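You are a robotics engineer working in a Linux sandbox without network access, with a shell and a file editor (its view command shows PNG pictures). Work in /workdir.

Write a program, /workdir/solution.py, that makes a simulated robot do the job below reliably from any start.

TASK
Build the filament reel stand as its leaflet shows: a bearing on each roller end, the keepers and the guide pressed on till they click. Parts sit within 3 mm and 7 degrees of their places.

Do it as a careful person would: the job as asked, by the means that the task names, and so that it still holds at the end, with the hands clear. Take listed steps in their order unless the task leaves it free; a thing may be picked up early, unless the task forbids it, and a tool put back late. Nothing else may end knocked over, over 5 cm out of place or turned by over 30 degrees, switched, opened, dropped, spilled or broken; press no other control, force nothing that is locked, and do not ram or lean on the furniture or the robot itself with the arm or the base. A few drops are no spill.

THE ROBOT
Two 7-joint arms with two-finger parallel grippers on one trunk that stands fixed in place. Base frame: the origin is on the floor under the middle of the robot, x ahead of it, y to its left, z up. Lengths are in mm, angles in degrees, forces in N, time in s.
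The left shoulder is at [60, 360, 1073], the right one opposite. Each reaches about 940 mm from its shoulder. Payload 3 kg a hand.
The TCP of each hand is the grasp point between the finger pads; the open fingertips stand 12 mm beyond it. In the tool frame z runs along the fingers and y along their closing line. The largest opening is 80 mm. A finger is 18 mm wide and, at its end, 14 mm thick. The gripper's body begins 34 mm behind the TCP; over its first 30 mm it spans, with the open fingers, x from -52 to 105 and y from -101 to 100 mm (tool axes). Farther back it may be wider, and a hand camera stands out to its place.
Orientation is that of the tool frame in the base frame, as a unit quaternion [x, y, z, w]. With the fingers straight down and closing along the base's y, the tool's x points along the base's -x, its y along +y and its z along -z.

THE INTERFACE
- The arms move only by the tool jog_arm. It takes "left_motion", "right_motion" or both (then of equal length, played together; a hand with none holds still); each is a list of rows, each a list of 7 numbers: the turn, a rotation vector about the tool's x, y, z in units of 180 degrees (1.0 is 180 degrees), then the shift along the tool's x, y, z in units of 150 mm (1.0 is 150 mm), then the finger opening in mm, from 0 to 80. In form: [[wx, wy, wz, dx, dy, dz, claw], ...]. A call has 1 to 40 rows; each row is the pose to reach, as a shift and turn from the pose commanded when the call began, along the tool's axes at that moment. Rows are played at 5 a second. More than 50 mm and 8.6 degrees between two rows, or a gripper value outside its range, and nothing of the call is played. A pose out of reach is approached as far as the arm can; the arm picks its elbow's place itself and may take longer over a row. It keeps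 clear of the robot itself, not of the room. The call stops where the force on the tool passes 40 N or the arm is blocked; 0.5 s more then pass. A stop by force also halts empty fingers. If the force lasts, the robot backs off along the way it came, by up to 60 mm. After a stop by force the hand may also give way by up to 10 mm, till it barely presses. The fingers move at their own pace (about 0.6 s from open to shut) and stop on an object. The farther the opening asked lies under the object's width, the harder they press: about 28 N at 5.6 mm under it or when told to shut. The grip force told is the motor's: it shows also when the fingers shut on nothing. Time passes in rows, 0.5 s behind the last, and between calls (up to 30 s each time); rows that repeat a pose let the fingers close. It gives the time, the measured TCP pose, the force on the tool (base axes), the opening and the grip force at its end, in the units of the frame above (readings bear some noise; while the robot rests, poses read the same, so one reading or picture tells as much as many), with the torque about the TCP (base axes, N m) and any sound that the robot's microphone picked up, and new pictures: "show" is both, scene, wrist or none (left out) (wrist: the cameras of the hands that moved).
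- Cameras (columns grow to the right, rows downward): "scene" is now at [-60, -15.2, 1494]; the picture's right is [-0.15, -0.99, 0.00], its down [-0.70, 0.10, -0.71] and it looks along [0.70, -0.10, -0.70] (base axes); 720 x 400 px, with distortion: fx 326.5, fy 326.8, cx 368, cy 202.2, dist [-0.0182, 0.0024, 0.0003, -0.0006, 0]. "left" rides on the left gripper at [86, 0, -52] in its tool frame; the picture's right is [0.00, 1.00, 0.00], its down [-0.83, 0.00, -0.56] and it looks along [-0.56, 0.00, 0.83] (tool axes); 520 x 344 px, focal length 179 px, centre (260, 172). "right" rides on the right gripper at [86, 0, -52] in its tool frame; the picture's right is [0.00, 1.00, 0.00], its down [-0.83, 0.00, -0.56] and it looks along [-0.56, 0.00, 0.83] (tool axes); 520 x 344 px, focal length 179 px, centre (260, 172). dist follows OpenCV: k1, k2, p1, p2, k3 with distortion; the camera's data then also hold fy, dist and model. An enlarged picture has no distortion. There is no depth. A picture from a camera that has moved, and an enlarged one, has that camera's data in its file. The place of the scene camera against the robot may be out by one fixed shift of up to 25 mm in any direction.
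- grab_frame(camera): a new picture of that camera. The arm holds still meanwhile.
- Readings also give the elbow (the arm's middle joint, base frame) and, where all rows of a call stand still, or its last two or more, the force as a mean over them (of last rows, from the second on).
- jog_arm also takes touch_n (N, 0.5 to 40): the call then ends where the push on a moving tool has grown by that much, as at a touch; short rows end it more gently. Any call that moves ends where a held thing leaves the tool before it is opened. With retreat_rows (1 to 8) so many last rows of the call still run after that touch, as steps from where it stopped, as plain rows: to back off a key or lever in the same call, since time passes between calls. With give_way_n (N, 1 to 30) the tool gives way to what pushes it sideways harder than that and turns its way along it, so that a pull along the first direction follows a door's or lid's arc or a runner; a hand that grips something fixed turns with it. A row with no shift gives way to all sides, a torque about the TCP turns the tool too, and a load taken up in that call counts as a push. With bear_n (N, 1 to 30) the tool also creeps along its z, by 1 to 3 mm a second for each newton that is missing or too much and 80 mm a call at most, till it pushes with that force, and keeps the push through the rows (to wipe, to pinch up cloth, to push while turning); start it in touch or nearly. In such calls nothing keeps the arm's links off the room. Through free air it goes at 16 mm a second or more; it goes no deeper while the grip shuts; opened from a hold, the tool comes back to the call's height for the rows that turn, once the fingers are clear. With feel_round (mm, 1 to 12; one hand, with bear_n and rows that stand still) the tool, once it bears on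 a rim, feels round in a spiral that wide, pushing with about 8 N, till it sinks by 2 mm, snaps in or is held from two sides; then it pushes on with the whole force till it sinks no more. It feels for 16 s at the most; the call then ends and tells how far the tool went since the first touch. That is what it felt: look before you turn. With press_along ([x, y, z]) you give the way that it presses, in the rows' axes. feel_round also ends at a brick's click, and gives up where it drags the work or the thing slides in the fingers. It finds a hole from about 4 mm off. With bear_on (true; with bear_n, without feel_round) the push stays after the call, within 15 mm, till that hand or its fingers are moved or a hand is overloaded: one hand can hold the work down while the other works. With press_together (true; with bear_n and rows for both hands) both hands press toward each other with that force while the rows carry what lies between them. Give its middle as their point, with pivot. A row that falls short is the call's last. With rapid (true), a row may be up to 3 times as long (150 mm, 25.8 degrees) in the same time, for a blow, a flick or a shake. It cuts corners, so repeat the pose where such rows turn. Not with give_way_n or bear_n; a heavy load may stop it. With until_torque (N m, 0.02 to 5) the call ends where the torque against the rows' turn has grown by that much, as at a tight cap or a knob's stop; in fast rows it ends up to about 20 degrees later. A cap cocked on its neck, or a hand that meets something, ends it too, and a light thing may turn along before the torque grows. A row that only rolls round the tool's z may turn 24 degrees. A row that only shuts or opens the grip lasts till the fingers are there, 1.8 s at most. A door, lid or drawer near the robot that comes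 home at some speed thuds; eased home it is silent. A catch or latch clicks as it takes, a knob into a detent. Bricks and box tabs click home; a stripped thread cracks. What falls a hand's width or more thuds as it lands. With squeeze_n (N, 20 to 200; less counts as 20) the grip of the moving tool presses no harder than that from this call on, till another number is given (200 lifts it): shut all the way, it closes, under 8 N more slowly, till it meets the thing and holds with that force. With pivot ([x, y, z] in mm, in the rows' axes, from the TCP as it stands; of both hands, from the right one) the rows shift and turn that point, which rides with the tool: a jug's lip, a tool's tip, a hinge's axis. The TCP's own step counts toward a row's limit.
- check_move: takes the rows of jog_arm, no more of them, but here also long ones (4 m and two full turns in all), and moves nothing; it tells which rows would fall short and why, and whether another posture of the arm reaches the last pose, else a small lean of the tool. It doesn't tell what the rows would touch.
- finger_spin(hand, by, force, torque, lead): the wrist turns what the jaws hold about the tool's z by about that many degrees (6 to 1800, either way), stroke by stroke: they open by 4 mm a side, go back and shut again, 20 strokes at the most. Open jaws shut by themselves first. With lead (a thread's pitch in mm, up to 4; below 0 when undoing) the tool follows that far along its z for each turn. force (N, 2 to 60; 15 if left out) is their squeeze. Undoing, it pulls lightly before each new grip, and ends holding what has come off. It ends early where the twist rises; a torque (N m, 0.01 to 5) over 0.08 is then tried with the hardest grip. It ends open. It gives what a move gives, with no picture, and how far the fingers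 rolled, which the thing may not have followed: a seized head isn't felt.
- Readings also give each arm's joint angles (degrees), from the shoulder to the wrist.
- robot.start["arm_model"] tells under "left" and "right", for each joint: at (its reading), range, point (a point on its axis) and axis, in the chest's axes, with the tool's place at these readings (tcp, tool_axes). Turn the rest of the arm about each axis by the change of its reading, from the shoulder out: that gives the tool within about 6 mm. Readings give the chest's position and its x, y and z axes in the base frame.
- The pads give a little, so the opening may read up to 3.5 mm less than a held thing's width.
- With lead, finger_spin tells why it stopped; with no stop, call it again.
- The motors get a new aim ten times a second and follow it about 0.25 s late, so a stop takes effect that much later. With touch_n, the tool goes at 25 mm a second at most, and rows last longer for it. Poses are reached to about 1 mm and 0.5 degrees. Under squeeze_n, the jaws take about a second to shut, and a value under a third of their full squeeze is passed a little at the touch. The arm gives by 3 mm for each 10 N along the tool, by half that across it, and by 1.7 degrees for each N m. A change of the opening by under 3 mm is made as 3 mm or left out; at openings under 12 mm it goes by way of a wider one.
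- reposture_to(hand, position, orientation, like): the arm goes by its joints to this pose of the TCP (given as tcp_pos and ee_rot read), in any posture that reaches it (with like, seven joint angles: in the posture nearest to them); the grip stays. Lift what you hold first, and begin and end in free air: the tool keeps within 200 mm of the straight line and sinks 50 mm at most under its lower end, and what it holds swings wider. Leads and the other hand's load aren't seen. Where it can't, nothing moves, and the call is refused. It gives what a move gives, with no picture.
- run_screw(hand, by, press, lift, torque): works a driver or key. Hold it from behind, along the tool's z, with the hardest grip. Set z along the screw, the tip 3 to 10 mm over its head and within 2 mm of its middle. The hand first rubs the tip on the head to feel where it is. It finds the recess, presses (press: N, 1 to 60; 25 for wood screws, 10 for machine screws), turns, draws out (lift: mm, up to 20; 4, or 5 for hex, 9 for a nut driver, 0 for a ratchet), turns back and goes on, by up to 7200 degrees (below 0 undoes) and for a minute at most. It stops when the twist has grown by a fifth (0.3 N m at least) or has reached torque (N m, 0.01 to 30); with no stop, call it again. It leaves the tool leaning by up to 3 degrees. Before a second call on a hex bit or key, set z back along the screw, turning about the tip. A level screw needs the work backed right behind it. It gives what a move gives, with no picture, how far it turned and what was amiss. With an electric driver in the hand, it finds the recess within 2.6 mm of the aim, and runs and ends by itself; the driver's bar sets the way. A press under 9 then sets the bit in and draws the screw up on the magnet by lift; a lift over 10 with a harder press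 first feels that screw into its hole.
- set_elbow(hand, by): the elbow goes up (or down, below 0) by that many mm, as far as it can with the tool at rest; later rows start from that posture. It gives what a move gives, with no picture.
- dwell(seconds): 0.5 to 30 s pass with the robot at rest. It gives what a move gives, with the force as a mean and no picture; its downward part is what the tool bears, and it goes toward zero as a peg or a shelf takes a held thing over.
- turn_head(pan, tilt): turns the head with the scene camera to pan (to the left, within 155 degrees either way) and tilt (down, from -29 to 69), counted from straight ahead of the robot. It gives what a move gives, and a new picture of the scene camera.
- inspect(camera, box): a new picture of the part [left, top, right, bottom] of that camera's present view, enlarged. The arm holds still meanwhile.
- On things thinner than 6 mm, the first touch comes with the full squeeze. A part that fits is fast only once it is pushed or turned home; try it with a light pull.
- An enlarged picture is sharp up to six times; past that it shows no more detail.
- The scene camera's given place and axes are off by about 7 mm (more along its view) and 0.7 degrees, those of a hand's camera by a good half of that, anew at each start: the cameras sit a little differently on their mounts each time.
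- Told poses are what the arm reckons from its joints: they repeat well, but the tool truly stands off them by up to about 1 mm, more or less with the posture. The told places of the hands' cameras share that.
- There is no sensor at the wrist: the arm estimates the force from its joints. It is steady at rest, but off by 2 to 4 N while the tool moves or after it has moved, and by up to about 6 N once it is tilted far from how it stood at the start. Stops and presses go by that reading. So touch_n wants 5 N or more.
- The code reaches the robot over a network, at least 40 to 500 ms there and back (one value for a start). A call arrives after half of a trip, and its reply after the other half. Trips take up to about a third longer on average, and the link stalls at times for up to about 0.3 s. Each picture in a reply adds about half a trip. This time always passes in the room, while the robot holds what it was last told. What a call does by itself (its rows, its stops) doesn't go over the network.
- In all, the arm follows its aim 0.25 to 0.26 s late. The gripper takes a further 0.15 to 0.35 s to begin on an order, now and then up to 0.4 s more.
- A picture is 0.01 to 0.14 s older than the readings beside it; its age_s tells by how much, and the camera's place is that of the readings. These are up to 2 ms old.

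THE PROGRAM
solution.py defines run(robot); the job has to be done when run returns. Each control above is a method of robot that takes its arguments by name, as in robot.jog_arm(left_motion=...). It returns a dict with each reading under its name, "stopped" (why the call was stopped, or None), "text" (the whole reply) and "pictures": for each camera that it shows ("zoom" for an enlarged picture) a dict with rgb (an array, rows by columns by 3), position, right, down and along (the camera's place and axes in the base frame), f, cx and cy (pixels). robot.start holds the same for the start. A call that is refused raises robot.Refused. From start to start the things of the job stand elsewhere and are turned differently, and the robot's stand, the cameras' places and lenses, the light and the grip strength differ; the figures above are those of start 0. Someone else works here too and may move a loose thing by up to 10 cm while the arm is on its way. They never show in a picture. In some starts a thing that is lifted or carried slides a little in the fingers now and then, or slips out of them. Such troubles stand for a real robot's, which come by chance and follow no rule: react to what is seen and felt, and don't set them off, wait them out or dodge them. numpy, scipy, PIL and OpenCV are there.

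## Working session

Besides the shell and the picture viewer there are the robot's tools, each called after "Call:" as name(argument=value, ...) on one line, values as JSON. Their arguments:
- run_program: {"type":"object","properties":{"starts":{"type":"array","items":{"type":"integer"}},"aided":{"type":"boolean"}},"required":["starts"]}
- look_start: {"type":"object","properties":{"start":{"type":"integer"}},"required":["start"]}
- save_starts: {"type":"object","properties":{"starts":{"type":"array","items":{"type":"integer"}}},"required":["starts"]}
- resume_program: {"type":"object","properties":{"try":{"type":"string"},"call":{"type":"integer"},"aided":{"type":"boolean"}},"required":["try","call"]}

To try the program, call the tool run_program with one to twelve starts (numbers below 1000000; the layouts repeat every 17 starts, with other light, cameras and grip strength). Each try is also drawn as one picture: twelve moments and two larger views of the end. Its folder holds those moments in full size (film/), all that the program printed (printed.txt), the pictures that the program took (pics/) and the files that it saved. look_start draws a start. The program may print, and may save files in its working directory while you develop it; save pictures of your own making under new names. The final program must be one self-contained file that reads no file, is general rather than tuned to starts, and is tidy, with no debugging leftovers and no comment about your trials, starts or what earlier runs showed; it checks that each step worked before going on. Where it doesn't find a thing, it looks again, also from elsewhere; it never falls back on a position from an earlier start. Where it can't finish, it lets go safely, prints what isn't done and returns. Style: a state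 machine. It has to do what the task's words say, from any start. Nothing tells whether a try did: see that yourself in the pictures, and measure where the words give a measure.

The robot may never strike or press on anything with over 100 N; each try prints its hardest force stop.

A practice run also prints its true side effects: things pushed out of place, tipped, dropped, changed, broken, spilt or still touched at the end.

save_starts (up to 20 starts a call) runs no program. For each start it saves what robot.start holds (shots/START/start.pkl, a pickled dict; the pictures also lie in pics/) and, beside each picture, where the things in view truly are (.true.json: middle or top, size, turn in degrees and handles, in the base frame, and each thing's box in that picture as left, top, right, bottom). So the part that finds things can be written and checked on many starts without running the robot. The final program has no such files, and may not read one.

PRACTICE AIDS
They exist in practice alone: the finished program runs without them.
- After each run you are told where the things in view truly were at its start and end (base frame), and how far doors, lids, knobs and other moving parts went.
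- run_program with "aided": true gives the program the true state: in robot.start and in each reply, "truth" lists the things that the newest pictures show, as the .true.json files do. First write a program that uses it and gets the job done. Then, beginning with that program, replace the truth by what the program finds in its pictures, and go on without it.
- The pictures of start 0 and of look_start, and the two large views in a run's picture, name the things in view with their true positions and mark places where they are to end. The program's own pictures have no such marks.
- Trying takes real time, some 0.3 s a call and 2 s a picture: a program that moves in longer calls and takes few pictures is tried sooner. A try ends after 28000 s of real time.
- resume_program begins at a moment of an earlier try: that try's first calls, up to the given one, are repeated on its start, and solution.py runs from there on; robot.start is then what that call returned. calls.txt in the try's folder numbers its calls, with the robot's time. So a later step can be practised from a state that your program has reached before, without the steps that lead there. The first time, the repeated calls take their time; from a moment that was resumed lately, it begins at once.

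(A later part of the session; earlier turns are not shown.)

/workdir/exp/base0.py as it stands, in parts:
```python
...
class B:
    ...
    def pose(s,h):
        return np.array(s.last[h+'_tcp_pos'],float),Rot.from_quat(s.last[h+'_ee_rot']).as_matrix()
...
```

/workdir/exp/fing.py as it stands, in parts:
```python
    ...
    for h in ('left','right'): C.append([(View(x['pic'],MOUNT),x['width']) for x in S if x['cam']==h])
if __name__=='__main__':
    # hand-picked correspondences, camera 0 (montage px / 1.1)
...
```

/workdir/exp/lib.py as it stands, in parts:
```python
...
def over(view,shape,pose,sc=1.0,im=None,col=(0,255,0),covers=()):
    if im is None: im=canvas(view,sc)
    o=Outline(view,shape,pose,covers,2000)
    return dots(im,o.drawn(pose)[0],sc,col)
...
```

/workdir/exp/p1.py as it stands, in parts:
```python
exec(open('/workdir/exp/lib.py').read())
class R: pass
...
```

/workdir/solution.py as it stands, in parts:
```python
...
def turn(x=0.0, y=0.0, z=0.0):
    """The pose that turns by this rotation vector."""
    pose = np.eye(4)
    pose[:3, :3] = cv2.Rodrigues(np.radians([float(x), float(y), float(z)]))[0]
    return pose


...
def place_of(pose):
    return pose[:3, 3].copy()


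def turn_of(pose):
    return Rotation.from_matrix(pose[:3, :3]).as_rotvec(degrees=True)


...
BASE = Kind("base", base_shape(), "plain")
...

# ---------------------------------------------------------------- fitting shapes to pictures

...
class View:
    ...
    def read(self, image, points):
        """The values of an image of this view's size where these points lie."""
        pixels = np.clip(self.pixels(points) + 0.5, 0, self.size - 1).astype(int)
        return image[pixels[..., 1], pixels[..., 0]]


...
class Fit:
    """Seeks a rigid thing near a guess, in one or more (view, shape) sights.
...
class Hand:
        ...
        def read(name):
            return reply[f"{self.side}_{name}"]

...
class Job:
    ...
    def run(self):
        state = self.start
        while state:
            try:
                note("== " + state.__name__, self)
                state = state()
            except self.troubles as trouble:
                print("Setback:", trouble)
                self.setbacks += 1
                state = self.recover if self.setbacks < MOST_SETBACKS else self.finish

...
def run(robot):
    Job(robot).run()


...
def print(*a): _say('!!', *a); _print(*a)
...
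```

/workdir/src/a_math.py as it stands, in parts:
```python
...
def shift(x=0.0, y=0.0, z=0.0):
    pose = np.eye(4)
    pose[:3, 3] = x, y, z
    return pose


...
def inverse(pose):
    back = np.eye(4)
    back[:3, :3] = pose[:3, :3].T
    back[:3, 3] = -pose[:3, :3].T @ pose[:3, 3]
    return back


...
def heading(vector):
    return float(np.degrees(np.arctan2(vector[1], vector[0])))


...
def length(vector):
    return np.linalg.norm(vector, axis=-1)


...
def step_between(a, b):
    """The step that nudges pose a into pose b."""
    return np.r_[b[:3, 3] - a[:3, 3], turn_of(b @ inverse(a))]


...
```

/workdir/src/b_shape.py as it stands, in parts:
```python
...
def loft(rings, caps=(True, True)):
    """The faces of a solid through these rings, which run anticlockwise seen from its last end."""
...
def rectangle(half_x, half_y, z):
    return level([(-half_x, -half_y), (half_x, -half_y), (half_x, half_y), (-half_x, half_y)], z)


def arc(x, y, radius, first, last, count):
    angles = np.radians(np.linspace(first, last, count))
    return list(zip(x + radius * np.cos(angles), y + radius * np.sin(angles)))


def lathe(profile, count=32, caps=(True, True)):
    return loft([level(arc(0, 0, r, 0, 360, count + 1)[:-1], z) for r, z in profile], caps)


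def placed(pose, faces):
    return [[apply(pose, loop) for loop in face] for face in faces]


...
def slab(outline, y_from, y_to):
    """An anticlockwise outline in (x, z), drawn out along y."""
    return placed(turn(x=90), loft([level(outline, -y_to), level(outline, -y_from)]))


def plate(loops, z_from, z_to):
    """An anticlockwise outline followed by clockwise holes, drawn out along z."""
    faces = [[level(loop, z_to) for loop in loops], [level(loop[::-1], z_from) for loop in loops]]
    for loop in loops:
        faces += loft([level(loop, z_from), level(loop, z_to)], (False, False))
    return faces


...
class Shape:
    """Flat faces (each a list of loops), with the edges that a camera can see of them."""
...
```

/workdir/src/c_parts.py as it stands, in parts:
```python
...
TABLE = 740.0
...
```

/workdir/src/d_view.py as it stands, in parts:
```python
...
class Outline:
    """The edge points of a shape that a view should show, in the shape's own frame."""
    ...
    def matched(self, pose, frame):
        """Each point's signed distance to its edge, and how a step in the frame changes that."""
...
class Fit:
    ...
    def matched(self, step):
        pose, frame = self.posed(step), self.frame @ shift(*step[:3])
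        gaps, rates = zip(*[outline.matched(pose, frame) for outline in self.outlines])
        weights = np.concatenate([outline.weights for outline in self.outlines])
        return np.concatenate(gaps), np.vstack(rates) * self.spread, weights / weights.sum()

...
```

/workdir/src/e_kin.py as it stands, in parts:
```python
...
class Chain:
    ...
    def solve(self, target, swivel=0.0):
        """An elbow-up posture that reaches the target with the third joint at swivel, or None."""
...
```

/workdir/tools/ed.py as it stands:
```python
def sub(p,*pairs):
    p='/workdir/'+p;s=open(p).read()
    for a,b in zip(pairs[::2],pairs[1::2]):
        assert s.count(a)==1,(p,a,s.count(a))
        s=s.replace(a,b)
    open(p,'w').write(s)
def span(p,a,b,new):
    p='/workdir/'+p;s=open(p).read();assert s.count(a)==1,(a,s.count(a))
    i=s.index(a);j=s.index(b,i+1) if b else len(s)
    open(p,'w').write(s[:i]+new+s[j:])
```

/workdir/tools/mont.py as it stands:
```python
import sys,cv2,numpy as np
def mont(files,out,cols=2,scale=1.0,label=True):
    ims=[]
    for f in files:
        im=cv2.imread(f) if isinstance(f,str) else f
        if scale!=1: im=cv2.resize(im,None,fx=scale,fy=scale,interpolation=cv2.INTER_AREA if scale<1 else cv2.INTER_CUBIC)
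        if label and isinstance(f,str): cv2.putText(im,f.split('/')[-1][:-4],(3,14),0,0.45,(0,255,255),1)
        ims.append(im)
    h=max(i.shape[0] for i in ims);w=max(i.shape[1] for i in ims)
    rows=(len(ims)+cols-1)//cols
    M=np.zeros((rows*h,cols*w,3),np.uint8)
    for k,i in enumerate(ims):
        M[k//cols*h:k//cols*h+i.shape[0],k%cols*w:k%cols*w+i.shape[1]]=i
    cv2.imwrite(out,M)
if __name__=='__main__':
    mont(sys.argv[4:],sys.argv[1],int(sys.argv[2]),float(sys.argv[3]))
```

```bash
cd /workdir; grep -v '~' runs/021_start8/log.txt | sed 's/  */ /g; s/\[ /[/g; s/ \]/]/g' | cut -c1-130
```

```text
c0 == start t0
c4 calibrate #1 s0.97 m0.96 at[447.1 476.8 1016.7] d[2.94 6.84 3.23 0. -0.18 0.13]
c8 calibrate #2 s0.96 m0.95 at[625. -192.7 1040.3] d[-4.58 -2.84 0.1 0.39 0.03 -0.05]
c9 == survey t7
c24 == choose t10
c24 == take cheek right at[829. -80. 775.] lean17 cost3.3 seat[0. 48. 8.] t10
c26 locate cheek #20 s0.82 m0.82 at[828.7 -80.1 739.9] d[-0.25 -0.52 0.06 -0.01 -0.02 -0.09]
c30 closed 11.6
c30 == fit t31
c33 load cheek #21 s0.83 m0.83 at[686.5 -161.9 820.6] d[-0.2 -0.01 -0.88 0.11 0.61 0.11]
c34 stand #22 s0.72 m0.71 at[676.3 -114.2 737.8] d[-1.43 1.02 0.09 0.06 0.03 0.13]
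c36 load cheek #23 s0.81 m0.81 at[685.3 -161. 764.5] d[0.04 -0.05 -0.08 -0.16 0.03 0.04]
c36 stand #24 s0.64 m0.64 at[676.1 -113.2 737.9] d[-0.36 0.94 0.03 0.07 0. -0.2]
c40 touch 11.46
c43 load cheek #25 s0.81 m0.81 at[684.8 -160.9 763.9] d[0.04 -0.02 -0.02 0.15 -0.01 -0.05]
c43 stand #26 s0.68 m0.67 at[676.2 -113.5 738.1] d[0.17 -0.32 0.04 0.1 -0.01 0.07]
c45 touch 11.34
c48 load cheek #27 s0.81 m0.81 at[685.7 -161.5 762.8] d[-0.07 0.04 0.07 -0.01 -0.02 -0.04]
c48 stand #28 s0.71 m0.70 at[676.4 -114.4 738.3] d[0.11 -0.92 0.08 0.16 0. -0.02]
c51 touch 2.4
c52 pressed 2.3 False
c56 stand #29 s0.65 m0.64 at[675.9 -113.1 738.5] d[-0.32 1.21 0.11 0.18 0.04 0.18]
c56 sits cheek #30 s0.74 m0.65 at[684.4 -161.2 747.3] d[-0.51 -0.85 1.27 -0.56 0.37 -0.06]
c56 == choose t66
c56 == take cheek right at[724. -261. 775.] lean0 cost0.1 seat[-0. -48. 8.] t66
c59 locate cheek #31 s0.77 m0.77 at[724. -261. 740.] d[0.02 -0.03 0.06 -0.01 0.01 -0.16]
c63 closed 11.6
c63 == fit t79
c66 load cheek #32 s0.73 m0.73 at[667.2 -65.8 820.4] d[-0.21 0.03 -0.37 0.13 -0.07 -0.02]
c67 stand #33 s0.72 m0.71 at[677.1 -114.7 738.6] d[1.19 -1.68 0.11 -0.07 -0.03 0.25]
c69 load cheek #34 s0.73 m0.73 at[667.6 -67.9 765.4] d[0.07 -0. -0.07 -0.11 0.1 0.08]
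c69 stand #35 s0.61 m0.57 at[677.3 -115.1 739.] d[0.14 -0.31 0.16 -0.24 -0.03 0.09]
c72 touch 10.11
c75 load cheek #36 s0.74 m0.74 at[668.1 -68. 765.6] d[-0.01 0.03 0.03 -0.19 -0.02 0.01]
c75 stand #37 s0.67 m0.63 at[677. -114.6 739.4] d[-0.07 0.56 0.18 -0.28 -0. -0.23]
c77 touch 0.8
c78 pressed 0.7 False
c82 stand #38 s0.75 m0.73 at[676.8 -114.8 739.7] d[-0.31 -0.2 0.11 -0.16 0.03 0.16]
c82 sits cheek #39 s0.70 m0.69 at[667.9 -67.4 747.9] d[0.36 0.28 0.35 0.53 -0.03 -0.01]
c82 == choose t101
c82 == take roller left at[746. 109. 773.] lean0 cost0.0 seat[55. 0. 33.6] t101
c86 locate roller #40 s0.86 m0.86 at[746.3 110.3 770.] d[0.25 1.12 -0.04 -0. 0.11 -0.08]
c90 closed 26.7
c90 == fit t115
c93 load roller #41 s0.85 m0.85 at[622. -125.3 837.3] d[0.3 -0.03 -0. 0.02 0.01 -0.04]
c94 stand #42 s0.74 m0.72 at[676.7 -114.4 739.8] d[-0.13 0.31 0.17 0.04 -0.09 0.45]
c96 load roller #43 s0.79 m0.79 at[622.5 -125.5 812.5] d[0. -0. 0.01 -0.03 -0.04 -0.01]
c96 stand #44 s0.71 m0.70 at[677.3 -114.7 740.] d[0.46 0.11 0.12 0.07 -0.02 -0.52]
c98 touch 29.23
c101 load roller #45 s0.81 m0.81 at[622.9 -125.3 812.8] d[-0.02 0. 0.03 -0.03 0. 0.01]
c101 stand #46 s0.79 m0.78 at[677.2 -114.6 739.9] d[-0.01 0.17 0.02 0.07 0.1 -0.12]
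c108 touch 0.69
c112 stand #47 s0.79 m0.79 at[677.5 -114.3 740.] d[0.33 0.13 0.05 0.04 -0. 0.13]
c112 sits roller #48 s0.84 m0.83 at[623.6 -125.3 773.9] d[0.07 -0.34 0.37 -0.14 0.17 -0.08]
c112 == choose t142
c112 == take roller left at[747. 179. 773.] lean20 cost2.2 seat[-55. 0. 33.6] t142
c115 locate roller #49 s0.81 m0.80 at[747.4 180.3 770.2] d[0.23 1.26 0.14 -0. -0.01 -0.02]
c119 closed 26.7
c119 == fit t152
c122 load roller #50 s0.75 m0.75 at[731.2 -104.2 836.7] d[0.32 -0.01 0.08 0.03 0.03 0.05]
c123 stand #51 s0.74 m0.73 at[677. -114.5 740.1] d[-0.5 -0.11 0.06 0.05 0.03 -0.12]
c125 load roller #52 s0.78 m0.78 at[731.2 -103.6 813.2] d[-0.01 -0.02 0.05 0.03 0.03 0.03]
c125 stand #53 s0.75 m0.74 at[677.1 -114.2 740.2] d[0.06 0.39 0.04 -0.01 0.08 0.11]
c127 touch 0.21
c131 stand #54 s0.72 m0.72 at[677.3 -114.3 740.1] d[0.21 -0.18 -0.03 0.03 -0.01 -0.04]
c131 sits roller #55 s0.82 m0.80 at[731.7 -103.8 774.2] d[0.45 0.12 0.49 -0.1 0.06 0.]
c131 == choose t169
c131 == take bearing left at[580. 111. 776.] lean55 cost3.1 seat[55. -50.2 33.6] t169
c135 locate bearing #56 s0.72 m0.72 at[579. 116. 761.5] d[-0.04 0.52 -0.01 0. 0.01 0.71]
c139 felt 1.17
c142 locate bearing #57 s0.64 m0.64 at[579.7 115.8 761.5] d[0.75 -0.13 0.02 0. -0.01 2.65]
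c147 closed 20.5
c148 == fit t192
c152 load bearing #58 s0.65 m0.65 at[609.2 -51.3 838.3] d[-0.21 0.09 0. 0.05 -0.05 -0.]
c153 stand #59 s0.75 m0.74 at[677.7 -114.6 740.3] d[0.41 -0.33 0.16 0.03 -0.05 0.11]
c155 pocket #60 s0.81 m0.80 at[668. -68.2 748.3] d[-0.16 -0.59 -0.16 0.3 -1.61 0.05]
c155 pin #61 s0.81 m0.81 at[613.5 -76.3 774.] d[0.14 0.01 0.02 0. 0.02 0.]
c157 load bearing #62 s0.74 m0.74 at[611.2 -65.6 774.6] d[0.37 -0.02 -0. -0.29 0.08 -0.]
c157 pocket #63 s0.70 m0.70 at[667.8 -67.2 748.] d[-0.1 0.04 0.03 0.39 0.44 0.16]
c157 pin #64 s0.86 m0.86 at[613.6 -76.3 773.9] d[0.11 0.13 0.02 0. 0. 0.]
c163 miss [0.1 -0.15 -0.71]
c165 in #65
c172 stand #66 s0.74 m0.73 at[676.9 -114.8 740.3] d[-1.19 -0.78 -0.15 -0.02 -0.09 0.5]
c172 sits bearing #67 s0.92 m0.88 at[613.2 -78.5 773.4] d[0.39 -1.65 -0.48 0.05 -0.05 -0.05]
c172 == choose t219
c172 == take bearing right at[632. 111. 776.] lean55 cost3.1 seat[-55. 50.2 33.6] t219
c176 locate bearing #68 s0.65 m0.65 at[633.9 114.6 761.5] d[-0.22 0.22 -0.01 0. -0.01 0.62]
c180 felt 0.88
c183 locate bearing #69 s0.69 m0.69 at[634.2 114.4 761.5] d[0.33 -0.19 0.03 -0. -0. -0.17]
c185 closed 20.5
c186 == fit t242
c190 load bearing #70 s0.64 m0.63 at[745.5 -177.8 837.2] d[-1.23 0.21 0. -0.08 15.67 0.]
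c191 stand #71 s0.77 m0.77 at[676.6 -115.7 740.3] d[-0.28 -0.84 0.04 -0.06 0.06 -0.11]
c193 pocket #72 s0.79 m0.78 at[686.3 -162.7 748.2] d[-0.07 -0.18 -0.15 0.34 -0.39 -0.07]
c193 pin #73 s0.72 m0.71 at[740.8 -153.8 773.9] d[0.05 -0.16 0.02 -0. -0. -0.]
c195 load bearing #74 s0.69 m0.68 at[745.3 -167.9 777.6] d[-0.13 -0.34 -0.01 -0.04 -2.64 0.]
c195 pocket #75 s0.64 m0.64 at[686.2 -162.3 748.5] d[0.42 0.08 -0.02 -0.19 -0.27 0.08]
c195 pin #76 s0.00 m0.00 at[740.6 -153.8 774.2] d[0. 0. 0. -0. 0. -0.]
c201 miss [0.05 -0.5 1.91]
c204 pocket #77 s0.83 m0.80 at[686.4 -160.4 748.2] d[-0.25 -0.49 -1.52 0.16 -1.61 0.21]
c204 pin #78 s0.80 m0.79 at[740.5 -152.3 774.] d[-0.03 0.29 0.02 -0. 0. -0.]
c206 load bearing #79 s0.68 m0.68 at[742.8 -163.1 775.4] d[0.01 0. -0.01 0.03 0.18 -0.]
c206 pocket #80 s0.64 m0.64 at[686.3 -161.9 748.6] d[0.17 0.22 0.92 -0.25 0.47 -0.17]
c206 pin #81 s0.81 m0.80 at[740.2 -153.3 774.8] d[0.61 0.5 0. -0. 0. 0.]
c212 miss [-0.1 -0.19 2.]
c214 in #82
c221 stand #83 s0.73 m0.70 at[676.1 -113.4 740.4] d[0.24 3.71 0.18 -0.06 -0.05 1.2]
c221 sits bearing #84 s0.30 m0.29 at[740.6 -150.4 774.4] d[-0.08 -0.14 0.37 -0.74 -0.14 0.11]
c221 NOT SEATED
c221 == choose t286
c221 == take bearing left at[636. 183. 776.] lean55 cost3.1 seat[-55. -50.2 33.6] t286
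c225 locate bearing #85 s0.67 m0.66 at[634.5 179. 761.4] d[-0.63 0.81 -0.03 0.01 -0.01 4.94]
c229 felt 1.01
c232 locate bearing #86 s0.66 m0.66 at[635.1 179.3 761.5] d[0.6 0.28 0.04 0. -0. 3.59]
c236 closed 20.5
c237 == fit t311
c240 load bearing #87 s0.64 m0.64 at[713.4 -28. 837.] d[-1.19 -0.04 -0. 0.01 -11.68 -0.]
c241 stand #88 s0.79 m0.79 at[676.5 -112.8 740.3] d[0.42 0.59 -0.07 -0.04 0.04 0.13]
c243 pocket #89 s0.77 m0.75 at[666.5 -67.1 747.8] d[-0.39 0.35 0.14 0.68 -1.69 -0.14]
c243 pin #90 s0.76 m0.76 at[719.5 -51.3 773.2] d[-0.36 0.27 0.02 0. 0.04 0.]
c245 load bearing #91 s0.70 m0.69 at[716.6 -40.9 773.5] d[-0.58 0.02 -0. 0.14 0.3 -0.]
c245 pocket #92 s0.54 m0.53 at[666.1 -65.6 748.8] d[0.95 0.02 -0.54 -0.32 0.83 -0.]
c245 pin #93 s0.93 m0.91 at[719.3 -51.9 773.4] d[-1.11 -0.08 0.01 0. -0. 0.]
c251 miss [-0.18 -0.2 0.02]
c253 in #94
c260 stand #95 s0.75 m0.75 at[676.4 -113. 740.1] d[0.13 -0.37 -0.11 0.06 -0.01 -0.17]
c260 sits bearing #96 s0.26 m0.26 at[718.7 -51.9 773.7] d[-0.39 0.04 -0.14 -0.35 -0.07 -0.12]
c260 NOT SEATED
c260 == choose t339
c260 == take bearing right at[577. 177. 776.] lean55 cost3.1 seat[55. 50.2 33.6] t339
c264 locate bearing #97 s0.61 m0.61 at[580.1 177.1 761.5] d[-0.16 -1.96 -0.01 -0. -0.01 -0.26]
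c268 felt 0.9
c271 locate bearing #98 s0.64 m0.64 at[580.3 176.5 761.5] d[0.12 -0.56 0.01 0. -0. 2.51]
c273 closed 20.8
c274 == fit t361
c278 load bearing #99 s0.68 m0.67 at[639.5 -198.3 836.9] d[-0.92 -0.04 -0.01 0.13 10.37 -0.]
c279 stand #100 s0.68 m0.68 at[676.3 -113.8 740.1] d[-0.12 -0.81 -0.03 0. 0.07 0.07]
c281 pocket #101 s0.82 m0.78 at[686. -158.5 748.7] d[0.68 0.33 -1.41 -0.43 -2.75 -0.14]
c281 pin #102 s0.69 m0.69 at[633.2 -173.6 774.3] d[-0.02 -0.12 0.01 0. 0. -0.]
c283 load bearing #103 s0.74 m0.74 at[635.5 -184.1 774.4] d[-0. -0.04 -0.01 0.07 0.13 -0.]
c283 pocket #104 s0.78 m0.78 at[686.5 -160.1 748.4] d[-0.28 -0.1 0.67 -0.25 -0.14 -0.02]
c283 pin #105 s0.71 m0.71 at[633.3 -174.3 774.3] d[0.27 0.02 0.01 -0. -0. 0.]
c289 miss [0.54 -0.36 0.62]
c291 in #106
c298 stand #107 s0.68 m0.66 at[676.1 -112.6 740.2] d[-0.74 1.6 0.21 -0.02 0.02 -0.48]
c298 sits bearing #108 s0.90 m0.86 at[632.7 -171.6 773.6] d[-0.34 1.77 -0.21 -0.39 -0.05 0.14]
c298 == choose t390
c298 == take keeper right at[767. -352. 772.] lean0 cost0.2 seat[0. 48. 48.] t390
c301 locate keeper #109 s0.92 m0.92 at[767. -353.8 760.5] d[0.19 0.07 0. -0. 0.03 -0.01]
c305 closed 14.5
c305 == fit t402
c308 load keeper #110 s0.93 m0.93 at[686.6 -159.1 827.] d[0.24 -0.12 -0.07 0.03 -0.16 0.08]
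c309 stand #111 s0.64 m0.63 at[676.2 -112.5 740.3] d[0.08 0.16 0. -0.06 -0.08 -0.21]
c311 load keeper #112 s0.94 m0.94 at[686. -159. 804.5] d[0.02 0. -0.07 0.01 0.08 0.03]
c311 stand #113 s0.67 m0.67 at[675.9 -112.9 740.3] d[-0.14 -0.39 0.03 -0. -0.03 0.23]
c313 touch 1.5
c314 heard: snap
c314 pressed 0.4 True
c318 stand #114 s0.68 m0.68 at[676.6 -112.2 740.2] d[1.24 0.86 -0.03 -0.02 -0.07 0.63]
c318 sits keeper #115 s0.94 m0.93 at[687.2 -159.7 788.4] d[-0.08 -0.76 0.12 0.44 0.17 -0.4]
c318 == choose t421
c318 == take keeper right at[768. -400. 772.] lean0 cost0.7 seat[-0. -48. 48.] t421
c322 locate keeper #116 s0.91 m0.91 at[768.6 -402. 760.5] d[0.3 -0.07 -0.02 -0. 0.03 0.07]
c326 closed 14.5
c326 == fit t435
c330 load keeper #117 s0.88 m0.88 at[665.5 -66.1 827.1] d[0.14 -0.03 0.32 0.09 0.11 -0.1]
c331 stand #118 s0.68 m0.68 at[677.3 -113.1 740.3] d[0.64 -0.8 0.07 -0.05 0.04 -0.29]
c333 load keeper #119 s0.90 m0.90 at[666.6 -66.2 804.9] d[0.13 0.04 -0.08 0.06 -0.04 0.02]
c333 stand #120 s0.59 m0.57 at[678. -113.5 740.5] d[0.33 -0.4 0.12 -0.12 -0.03 0.49]
c335 touch 7.14
c338 load keeper #121 s0.91 m0.91 at[667.2 -67.5 804.5] d[0.01 -0.03 0.04 0.03 0.03 0.]
c338 stand #122 s0.73 m0.73 at[677.3 -112.7 740.6] d[-0.43 0.9 0.05 -0.06 0.01 -0.37]
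c340 touch 4.45
c343 load keeper #123 s0.88 m0.88 at[666.4 -66. 804.9] d[-0.14 -0.01 -0.11 0.03 0.56 0.04]
c343 stand #124 s0.71 m0.71 at[676.9 -112.8 740.6] d[-0.16 0. 0. -0.02 0.04 -0.24]
c345 touch 1.66
c346 heard: snap
c346 pressed 0.06 True
c350 stand #125 s0.69 m0.69 at[676.9 -112.7 740.6] d[0.15 0.1 0.01 -0.01 0.07 -0.12]
c350 sits keeper #126 s0.94 m0.94 at[667.1 -65.8 788.4] d[0.48 -0.19 0.06 -0.22 -0.13 0.13]
c350 == choose t464
c350 == take post right at[862. -247. 781.] lean10 cost1.9 seat[106. 0. 8.] t464
c353 locate post #127 s0.72 m0.72 at[863.1 -246.3 739.9] d[0.66 0.63 -0.03 0.03 0.06 -0.31]
c357 closed 13.5
c357 == fit t474
c360 load post #128 s0.84 m0.83 at[573.2 -135.4 820.4] d[-0.47 0.09 0.05 0.07 -0.06 -0.17]
c361 stand #129 s0.76 m0.75 at[677.2 -112.7 740.7] d[0.34 -0.12 0.08 0.11 -0.01 0.38]
c363 load post #130 s0.79 m0.79 at[573.8 -137.1 772.] d[0.31 -0.04 -0.04 -0.03 0.06 0.05]
c363 stand #131 s0.77 m0.77 at[676.5 -113.5 740.6] d[-0.75 -0.57 -0.05 -0.03 0.05 -0.11]
c369 touch -0.78
c370 pressed -0.88 False
c374 stand #132 s0.69 m0.69 at[676.9 -113. 740.8] d[0.48 -0.46 0.04 0.06 -0.11 0.48]
c374 sits post #133 s0.69 m0.67 at[573.5 -137.5 748.2] d[-0.16 -0.4 -0.56 -0.6 0.35 -0.62]
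c374 == choose t496
c374 == take guide right at[837. -292. 756.] lean10 cost1.0 seat[106. 0. 54.] t496
c377 locate guide #134 s0.87 m0.85 at[836.6 -291. 739.8] d[0.03 0.47 -0.14 0.06 -0.11 -0.36]
c381 closed 17.5
c381 == fit t506
c384 load guide #135 s0.90 m0.90 at[572.7 -137.1 820.7] d[-0.18 -0.02 -0.46 -0.12 -1.08 0.12]
c385 stand #136 s0.78 m0.78 at[677.3 -114. 740.9] d[0.4 -0.67 0.09 0. 0.02 -0.89]
c387 load guide #137 s0.91 m0.91 at[574.7 -136.6 811.7] d[0.36 0.01 -0.31 -0.04 1.34 -0.02]
c387 stand #138 s0.71 m0.69 at[677.6 -112.5 740.9] d[0.57 -0.2 -0.15 0.07 -0.07 0.88]
c389 touch 1.05
c390 heard: snap
c390 pressed -0.75 True
c394 stand #139 s0.80 m0.77 at[677.5 -112.9 741.4] d[-0.27 -0.04 0.26 0.02 -0.09 -0.23]
c394 sits guide #140 s0.87 m0.86 at[573.7 -136.5 794.8] d[-0.26 0.05 -0.13 0.03 -0.46 0.15]
c394 == choose t525
c394 == finish t525
!! The stand is built.
```

```bash
cd /workdir && cat > tools/ov.py <<'E'
import sys
sys.path.insert(0,'/workdir/tools')
from mont import mont
import glob
d=sorted(glob.glob('/workdir/runs/'+sys.argv[1]+'*'))[0] if not sys.argv[1].startswith('/') else sys.argv[1]
mont([f'{d}/o{int(n):03d}.jpg' for n in sys.argv[4:]],'/workdir/view/a.png',int(sys.argv[2]),float(sys.argv[3]),False)
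E
python tools/ov.py 021 3 1 23 24 44 62 63 70 74 82 94 120 122 67
```

```text
(no output)
```

View /workdir/view/a.png

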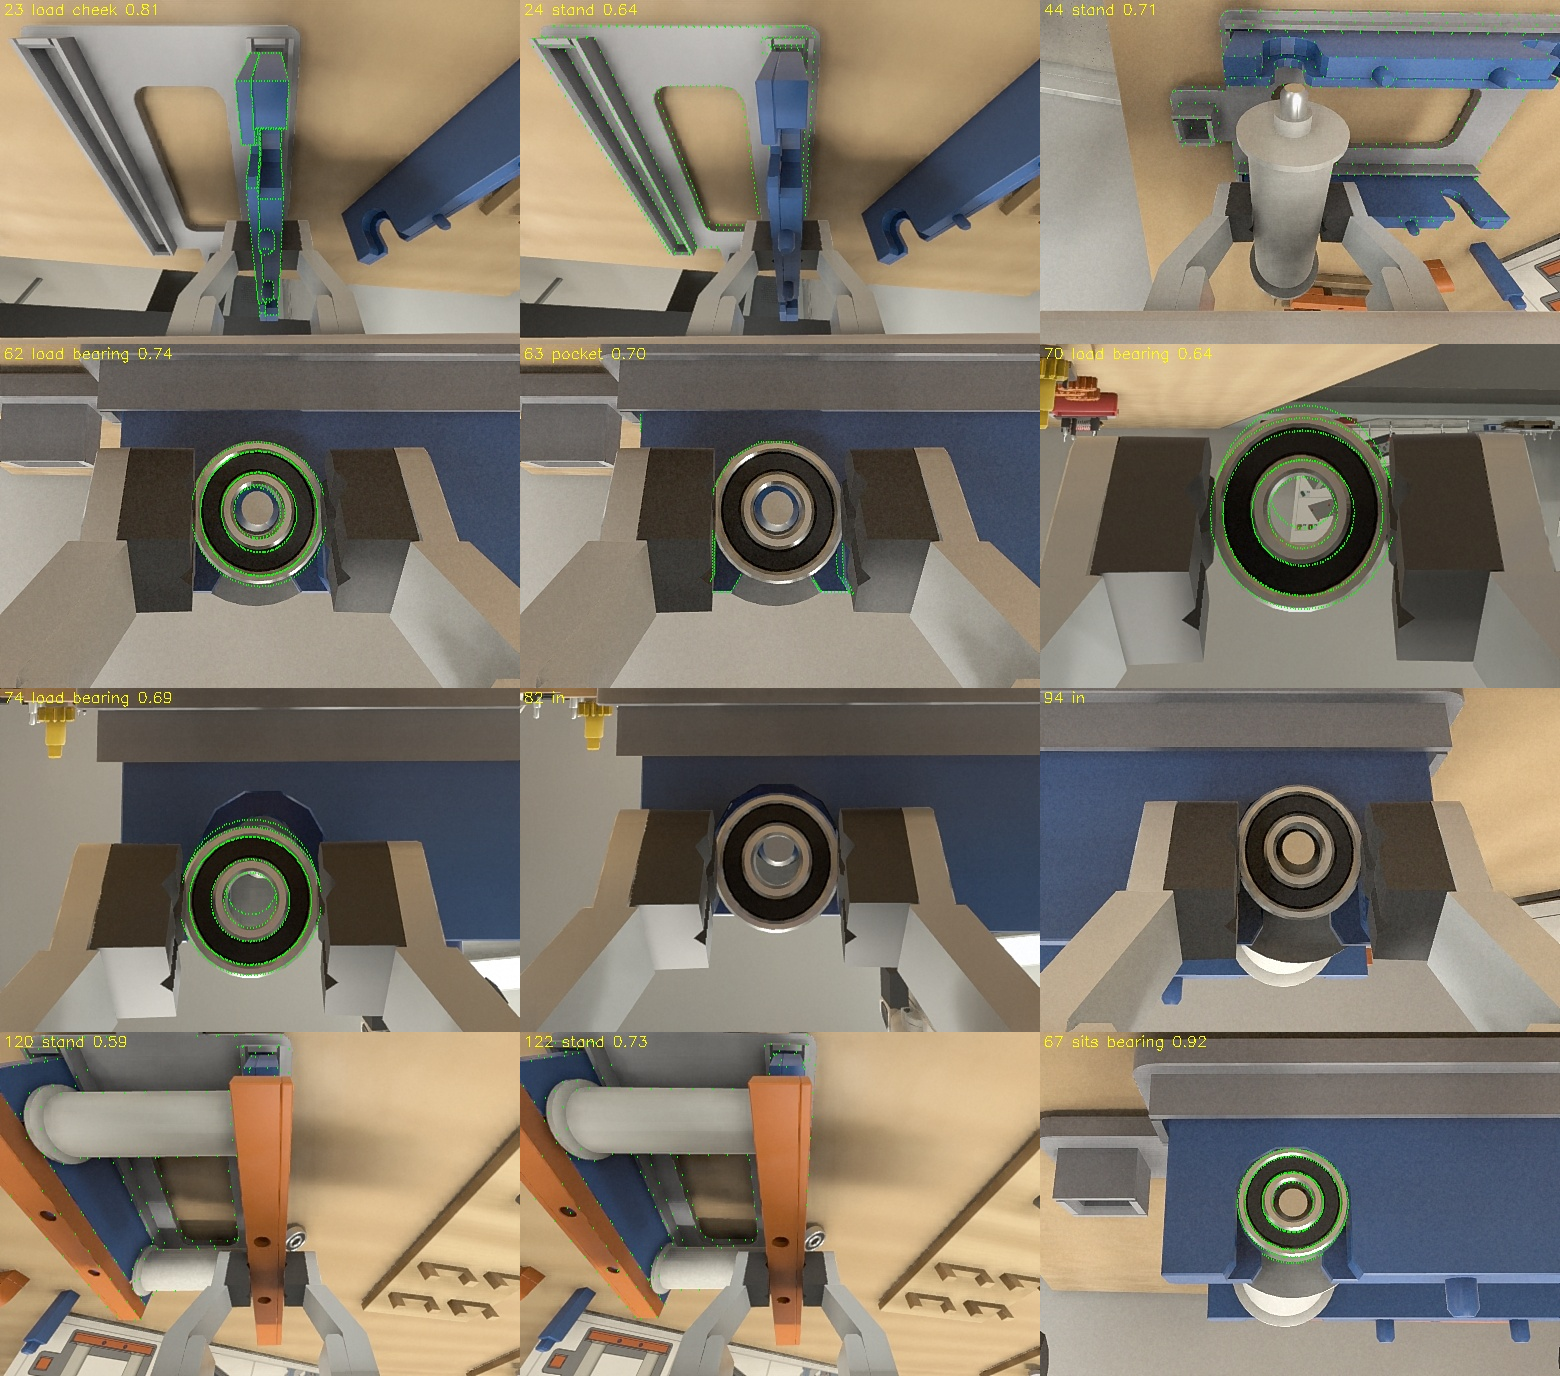

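```bash
cd /workdir && cat > tools/replay.py <<'E'
import pickle,glob,cv2,os,sys
def folder(r): return sorted(glob.glob('/workdir/runs/'+r+'*'))[0]
class Stop(BaseException): pass
class Fake:
    class Refused(Exception): pass
    def __init__(s,tape,upto): s.start=tape[0];s.tape=tape;s.i=0;s.upto=upto or len(tape)-1
    def __getattr__(s,name):
        def call(**kw):
            s.i+=1
            if s.i>s.upto: raise Stop
            n,k,r=s.tape[s.i]
            if n!=name: print('diverged at',s.i,n,name);raise Stop
            if isinstance(r,str): raise s.Refused(r)
            return dict(r,pictures={k:dict(p,rgb=cv2.imdecode(p['rgb'],1)) for k,p in r['pictures'].items()})
        return call
def replay(r,upto=None,code=None):
    d=folder(r);G={'__name__':'__main__'}
    exec(compile(open(code or d+'/solution.py').read(),code or d+'/solution.py','exec'),G)
    os.makedirs('/tmp/rp',exist_ok=True);G['DEV'].update(keep={},out='/tmp/rp');G['_print']=lambda *a:0
    try: G['Job'](G['Taped'](Fake(pickle.load(open(d+'/tape.pkl','rb')),upto))).run()
    except Stop: pass
    return G
E
cat >> exp/lib.py <<'E'
from replay import replay,folder
def note(*a): pass
E
cat > exp/r1.py <<'E'
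exec(open('/workdir/exp/lib.py').read())
G=replay('021',140);K=G['DEV']['keep']
ims=[]
for n in (22,33,35,42):
    f=K[n];v=f.outlines[0].view
    g=Fit([(v,BASE.shape)],f.pose,(1,1,1,.5,.5,.5))
    print(n,g.score,place_of(g.pose),turn_of(turn(z=169)@g.pose))
    ims.append(over(v,BASE.shape,g.pose,1.9))
mont(ims,'view/a.png',2)
E
python exp/r1.py
```

```text
22 0.6436642011344895 [ 676.63 -114.94  739.2 ] [-0.25  0.23 -0.36]
33 0.5964217768806475 [ 676.65 -114.44  739.65] [-0.11 -0.13 -0.18]
35 0.5476670554926181 [ 676.71 -114.22  740.01] [ 0.05 -0.07 -0.33]
42 0.5773553566433445 [ 676.36 -113.89  740.71] [-0.05  0.04  0.46]
```

View /workdir/view/a.png

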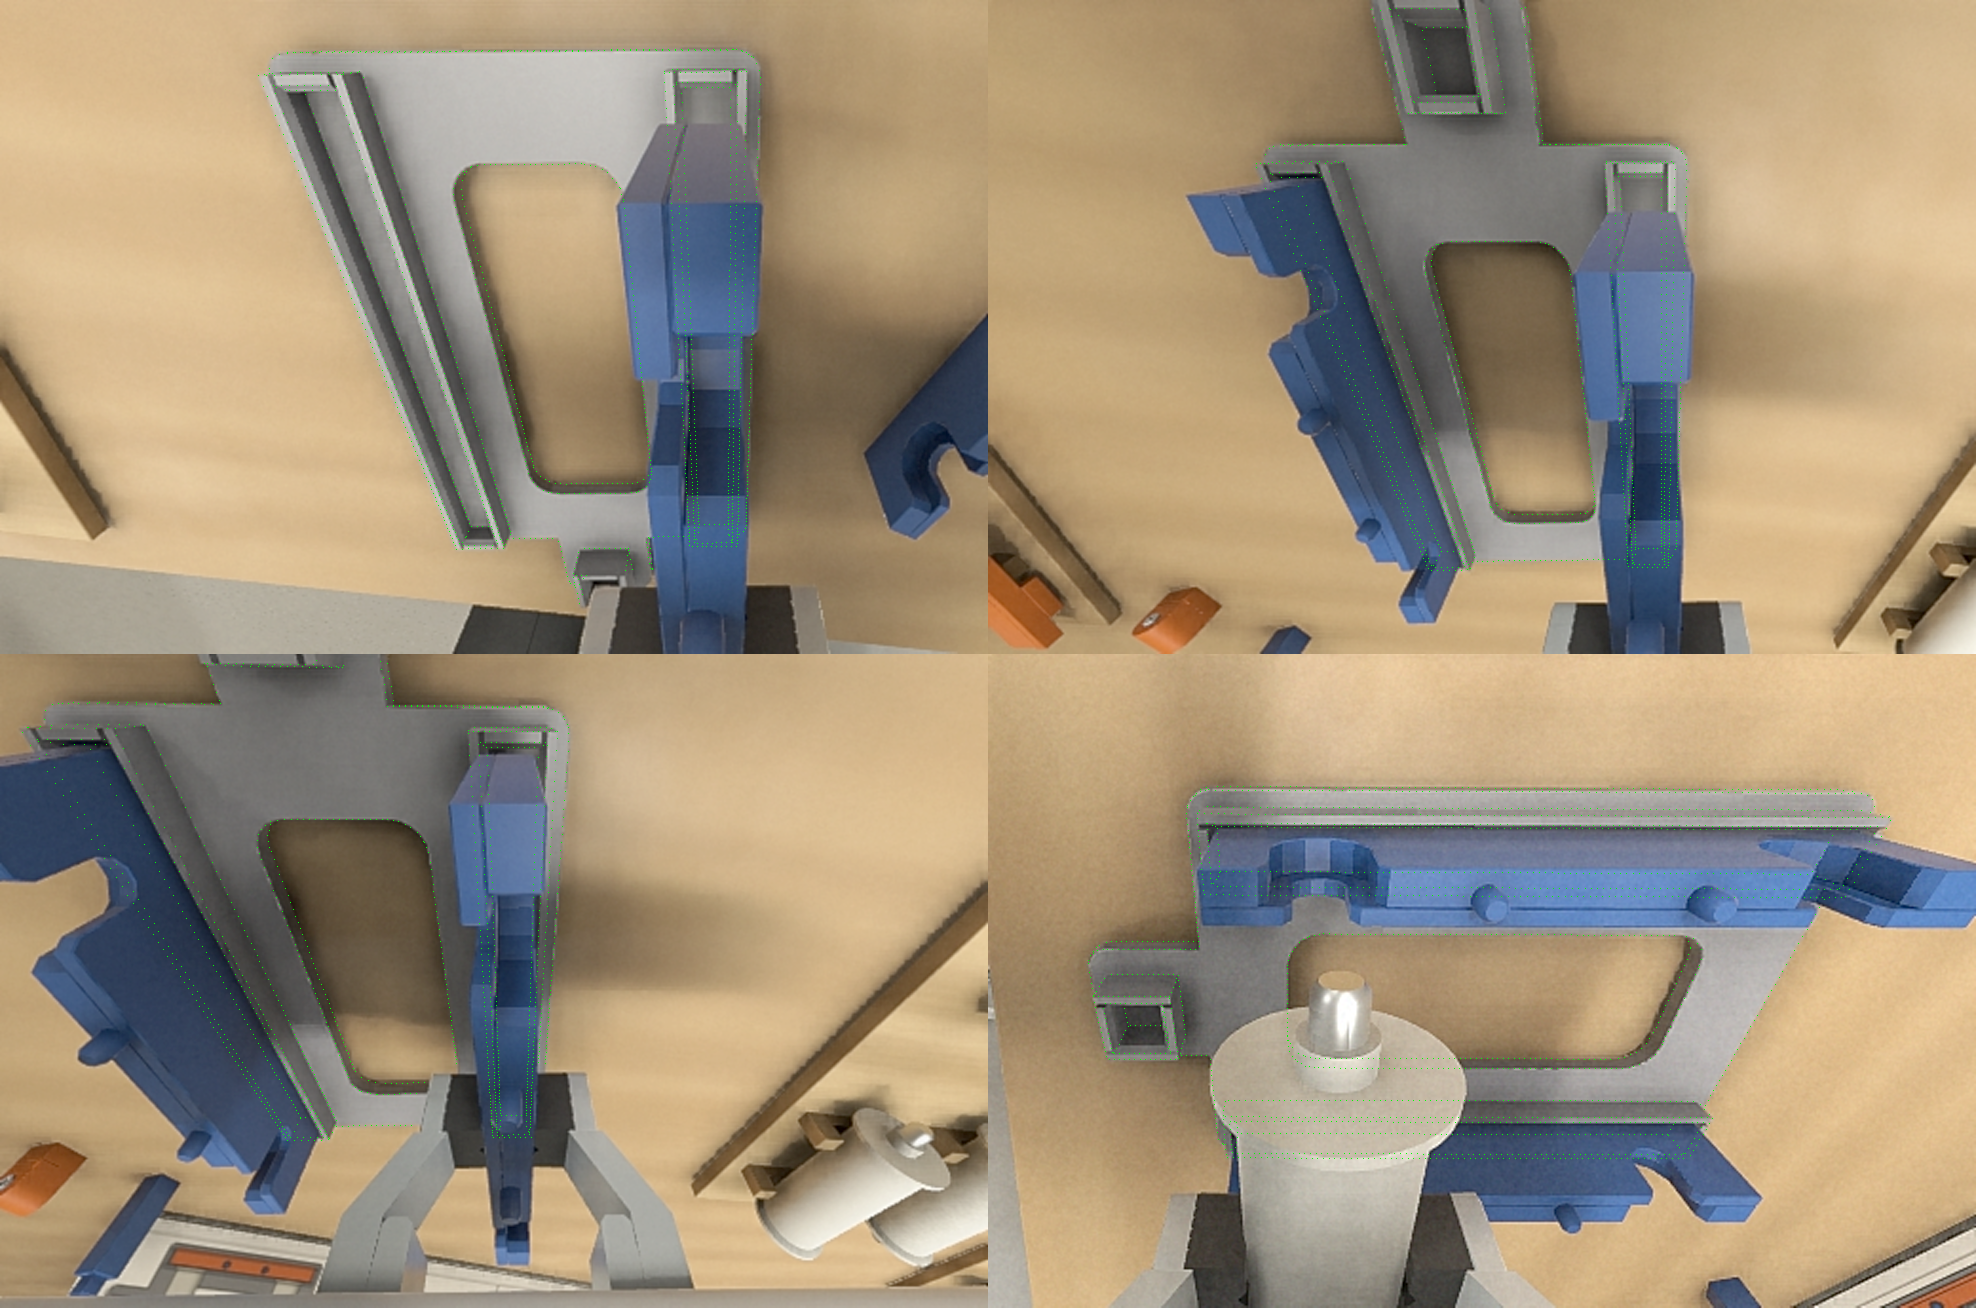

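```bash
cd /workdir && cat > exp/ba.py <<'E'
exec(open('/workdir/exp/lib.py').read())
def base_p(L=88,W=61.7,wx=62,wy=24,z0=2.3,z1=8,rx=83.9,ry=9.8,rt=17,ix=81.75,iy=7.65,ry0=48,tx=122,ty=19,sx=106,so=10.78,si=8.63,st=22,fy=6.3):
    def rounded(x, y, radius, quarters):
        signs = [(-1, -1), (1, -1), (1, 1), (-1, 1)]
        return [point for q in quarters for point in arc(signs[q][0] * (x - radius), signs[q][1] * (y - radius), radius,180 + 90 * q, 270 + 90 * q, 5)]
    def well(o,i,f,top): return loft([rectangle(*o,z1),rectangle(*o,top),rectangle(*i,top),rectangle(*f,top-3),rectangle(*f,z1+.02)])
    outline = (rounded(L, W, 6, (0, 1)) + [(L, -ty)] + rounded(tx, ty, 6, (1, 2))+ [(L, ty)] + rounded(L, W, 6, (2, 3)))
    faces = plate([outline, rounded(wx, wy, 10, range(4))[::-1]], z0, z1)
    for y in (-ry0, ry0): faces += placed(shift(y=y), well((rx,ry),(ix,iy),(80.4,fy),rt))
    return Shape(faces + placed(shift(sx), well((so,so),(si,si),(7.28,7.28), st)))
def cheek_p(L=80,top=39.9,px=55,w1=6.27,h1=25.85,w2=11.28,h2=25.55,c1=1.9,c2=1.9,cz=36.9,T=6,ym=-2.4,gx=22,gr=2.97,gz=45.75,gr2=2,gt=47):
    def outline(half_width, height,c):
        points = [(-L, 0.1), (L, 0.1), (L, top)]
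        for x in (px, -px):
            points += [(x + half_width + c, top), (x + half_width, cz)]
            points += arc(x, height, half_width / np.cos(np.radians(15)), -15, -165, 6)
            points += [(x - half_width, cz), (x - half_width - c, top)]
        return points + [(-L, top)]
    faces = slab(outline(w1, h1,c1), -T, ym) + slab(outline(w2, h2,c2), ym+.01, T)
    for x in (-gx, gx): faces += placed(shift(x), lathe([(gr, top), (gr, gz), (gr2, gt)], 16))
    return Shape(faces)
def roller_p(r0=14,z0=37,r1=17,z1=38.9,z2=41,r2=5.8,z3=46.3,r3=3.9,z4=52.5,r4=2.7,z5=54):
    half = [(r0, z0), (r1, z1), (r1, z2), (r2, z2), (r2, z3), (r3, z3), (r3, z4),(r4, z5)]
    return Shape(lathe([(radius, -z) for radius, z in half[::-1]] + half, 24))
def bearing_p(r0=11,r1=9.5,r2=6.1,r3=4.1,h=3.4):
    half = [(r0, h), (r1, h), (r1, h-.1), (r2, h-.1), (r2, h), (r3, h)]
    lower = [(radius, -z) for radius, z in half[::-1]]
    return Shape(lathe(lower + half + lower[:1], 32, (False, False)))
def adjust(fn,obs):
    names=fn.__code__.co_varnames[:fn.__code__.co_argcount];p0=np.array(fn.__defaults__,float);p=p0.copy();n=len(p)
    poses=[o[1] for o in obs];sig=np.array([1,1,.6,.35,.35,.5])
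    for gate in (4,3,2.5,2,2,2):
        S=fn(*p);D=[fn(*(p+.02*e)) for e in np.eye(n)];dT=np.array([(d.tails-S.tails)/.02 for d in D]);dH=np.array([(d.heads-S.heads)/.02 for d in D])
        H=np.eye(n)/.5**2;g=-(p-p0)/.5**2;sc=[];back=[]
        for k,(v,P0,cov) in enumerate(obs):
            P=poses[k];o=Outline(v,S,P,cov,500)
            if len(o.points)<30: back.append(None);continue
            gaps,J=o.matched(P,P);w=np.maximum(1-(gaps/gate)**2,0)**2*60/len(gaps)
            E=S.edges;a=S.tails[E];d=S.heads[E]-a;t=np.clip(((o.points[:,None]-a)*d).sum(2)/(d*d).sum(1),0,1)
            e=length(a+t[...,None]*d-o.points[:,None]).argmin(1);t=t[np.arange(len(e)),e][:,None]
            A=((dT[:,E[e]]*(1-t)+dH[:,E[e]]*t)*J[:,:3]).sum(2).T
            m=inverse(P0)@P;cur=np.r_[place_of(m),turn_of(m)]
            C=np.linalg.inv(J.T*w@J+np.diag(sig**-2.));B=A.T*w@J;gj=J.T@(w*gaps)-cur/sig**2
            H+=A.T*w@A-B@C@B.T;g+=A.T@(w*gaps)-B@C@gj;back.append((C,gj,B));sc.append(np.maximum(1-(gaps/2)**2,0).mean())
        dp=np.linalg.solve(H,g);p+=dp
        for k,b in enumerate(back):
            if b: s=b[0]@(b[1]-b[2].T@dp);poses[k]=poses[k]@shift(*s[:3])@turn(*s[3:])
    print(fn.__name__,len(obs),round(np.mean(sc),3),' '.join(f'{a}={b:.2f}({b-c:+.2f})' for a,b,c in zip(names,p,p0)))
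    return poses
obs={}
for r in sys.argv[1:]:
    G=replay(r);K=G['DEV']['keep'];nm={id(G[k].shape):k for k in('BASE','CHEEK','ROLLER','BEARING')}
    for n,f in K.items():
        if not f.outlines or n<20: continue
        v=f.outlines[-1].view;sh,cov=f.dev
        mem=[(s,f.pose@p) for s,p,_ in sh.members] if hasattr(sh,'members') else [(sh,f.pose)]
        for s,P in mem:
            if id(s) in nm and (len(mem)==1 or nm[id(s)]!='BEARING'):
                c=list(cov)+[m for m in mem if m[1] is not P]
                if nm[id(s)]=='BASE': P=shift(P[0,3],P[1,3],TABLE)@turn(z=heading(P[:3,0]))
                obs.setdefault(nm[id(s)],[]).append((v,P,c))
P=adjust(base_p,obs['BASE']);print(np.array([step_between(turn(z=heading(P[0][:3,0])),p) for p in P])[:22])
adjust(cheek_p,obs['CHEEK']);adjust(roller_p,obs['ROLLER']);adjust(bearing_p,obs['BEARING'])
E
python - <<'E'
import sys;sys.path.insert(0,'/workdir/tools')
from ed import *
sub('tools/replay.py','''    try: G['Job']''','''    F=G['Fit'];init=F.__init__
    def wrapped(s,sights,guess,spread,frame=None,covers=(),*a,**k): s.dev=sights[-1][1],covers;s.sights=list(sights);init(s,sights,guess,spread,frame,covers,*a,**k)
    F.__init__=wrapped
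    try: G['Job']''')
E
time python exp/ba.py 021
```

```text
base_p 38 0.793 L=88.18(+0.18) W=62.14(+0.44) wx=62.23(+0.23) wy=23.98(-0.02) z0=2.37(+0.07) z1=7.82(-0.18) rx=84.04(+0.14) ry=9.60(-0.20) rt=17.01(+0.01) ix=81.95(+0.20) iy=7.54(-0.11) ry0=47.98(-0.02) tx=122.13(+0.13) ty=19.09(+0.09) sx=106.23(+0.23) so=10.79(+0.01) si=8.67(+0.04) st=22.06(+0.06) fy=6.76(+0.46)
[[ 676.44 -115.09  739.5     0.05   -0.17    0.  ]
 [ 676.16 -113.14  739.64    0.01   -0.43    0.2 ]
 [ 676.35 -113.83  739.66    0.     -0.54    0.26]
 [ 676.55 -115.46  739.64    0.05   -0.1    -0.05]
 [ 675.97 -114.06  740.11    0.19   -0.1     0.05]
 [ 676.85 -114.29  739.78   -0.06    0.11    0.2 ]
 [ 676.96 -114.33  739.88   -0.04   -0.02    0.07]
 [ 676.9  -114.17  739.97   -0.08    0.07    0.04]
 [ 676.85 -114.71  739.95   -0.12    0.04    0.34]
 [ 676.58 -113.99  740.43   -0.14   -0.05    0.86]
 [ 677.16 -114.44  740.18   -0.09   -0.04    0.35]
 [ 677.24 -114.31  739.94   -0.02    0.03    0.28]
 [ 677.55 -114.13  740.05   -0.17    0.02    0.39]
 [ 677.02 -114.47  739.92   -0.08   -0.04    0.19]
 [ 676.91 -114.17  740.07   -0.03   -0.01    0.37]
 [ 677.16 -114.33  739.94   -0.06   -0.03    0.27]
 [ 677.68 -114.78  740.33    0.06   -0.08    0.43]
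 [ 677.19 -115.06  740.13    0.07   -0.09    0.91]
 [ 676.36 -115.41  740.12    0.07    0.01    0.87]
 [ 676.04 -113.45  740.44    0.11   -0.04    1.99]
 [ 676.53 -113.23  740.09   -0.05   -0.08    2.04]
 [ 676.27 -113.05  740.13   -0.08   -0.07    1.94]]
cheek_p 83 0.755 L=79.97(-0.03) top=39.91(+0.01) px=55.02(+0.02) w1=6.27(-0.00) h1=25.93(+0.08) w2=11.25(-0.03) h2=25.62(+0.07) c1=1.82(-0.08) c2=1.83(-0.07) cz=36.88(-0.02) T=5.91(-0.09) ym=-2.48(-0.08) gx=22.00(-0.00) gr=2.95(-0.02) gz=45.58(-0.17) gr2=2.01(+0.01) gt=47.00(+0.00)
roller_p 56 0.829 r0=14.11(+0.11) z0=37.04(+0.04) r1=17.07(+0.07) z1=39.19(+0.29) z2=41.13(+0.13) r2=5.64(-0.16) z3=46.46(+0.16) r3=3.88(-0.02) z4=52.38(-0.12) r4=2.81(+0.11) z5=54.06(+0.06)
bearing_p 21 0.688 r0=10.91(-0.09) r1=9.50(+0.00) r2=6.15(+0.05) r3=4.17(+0.07) h=3.14(-0.26)
real	0m53.687s
user	1m33.517s
sys	0m1.456s
```

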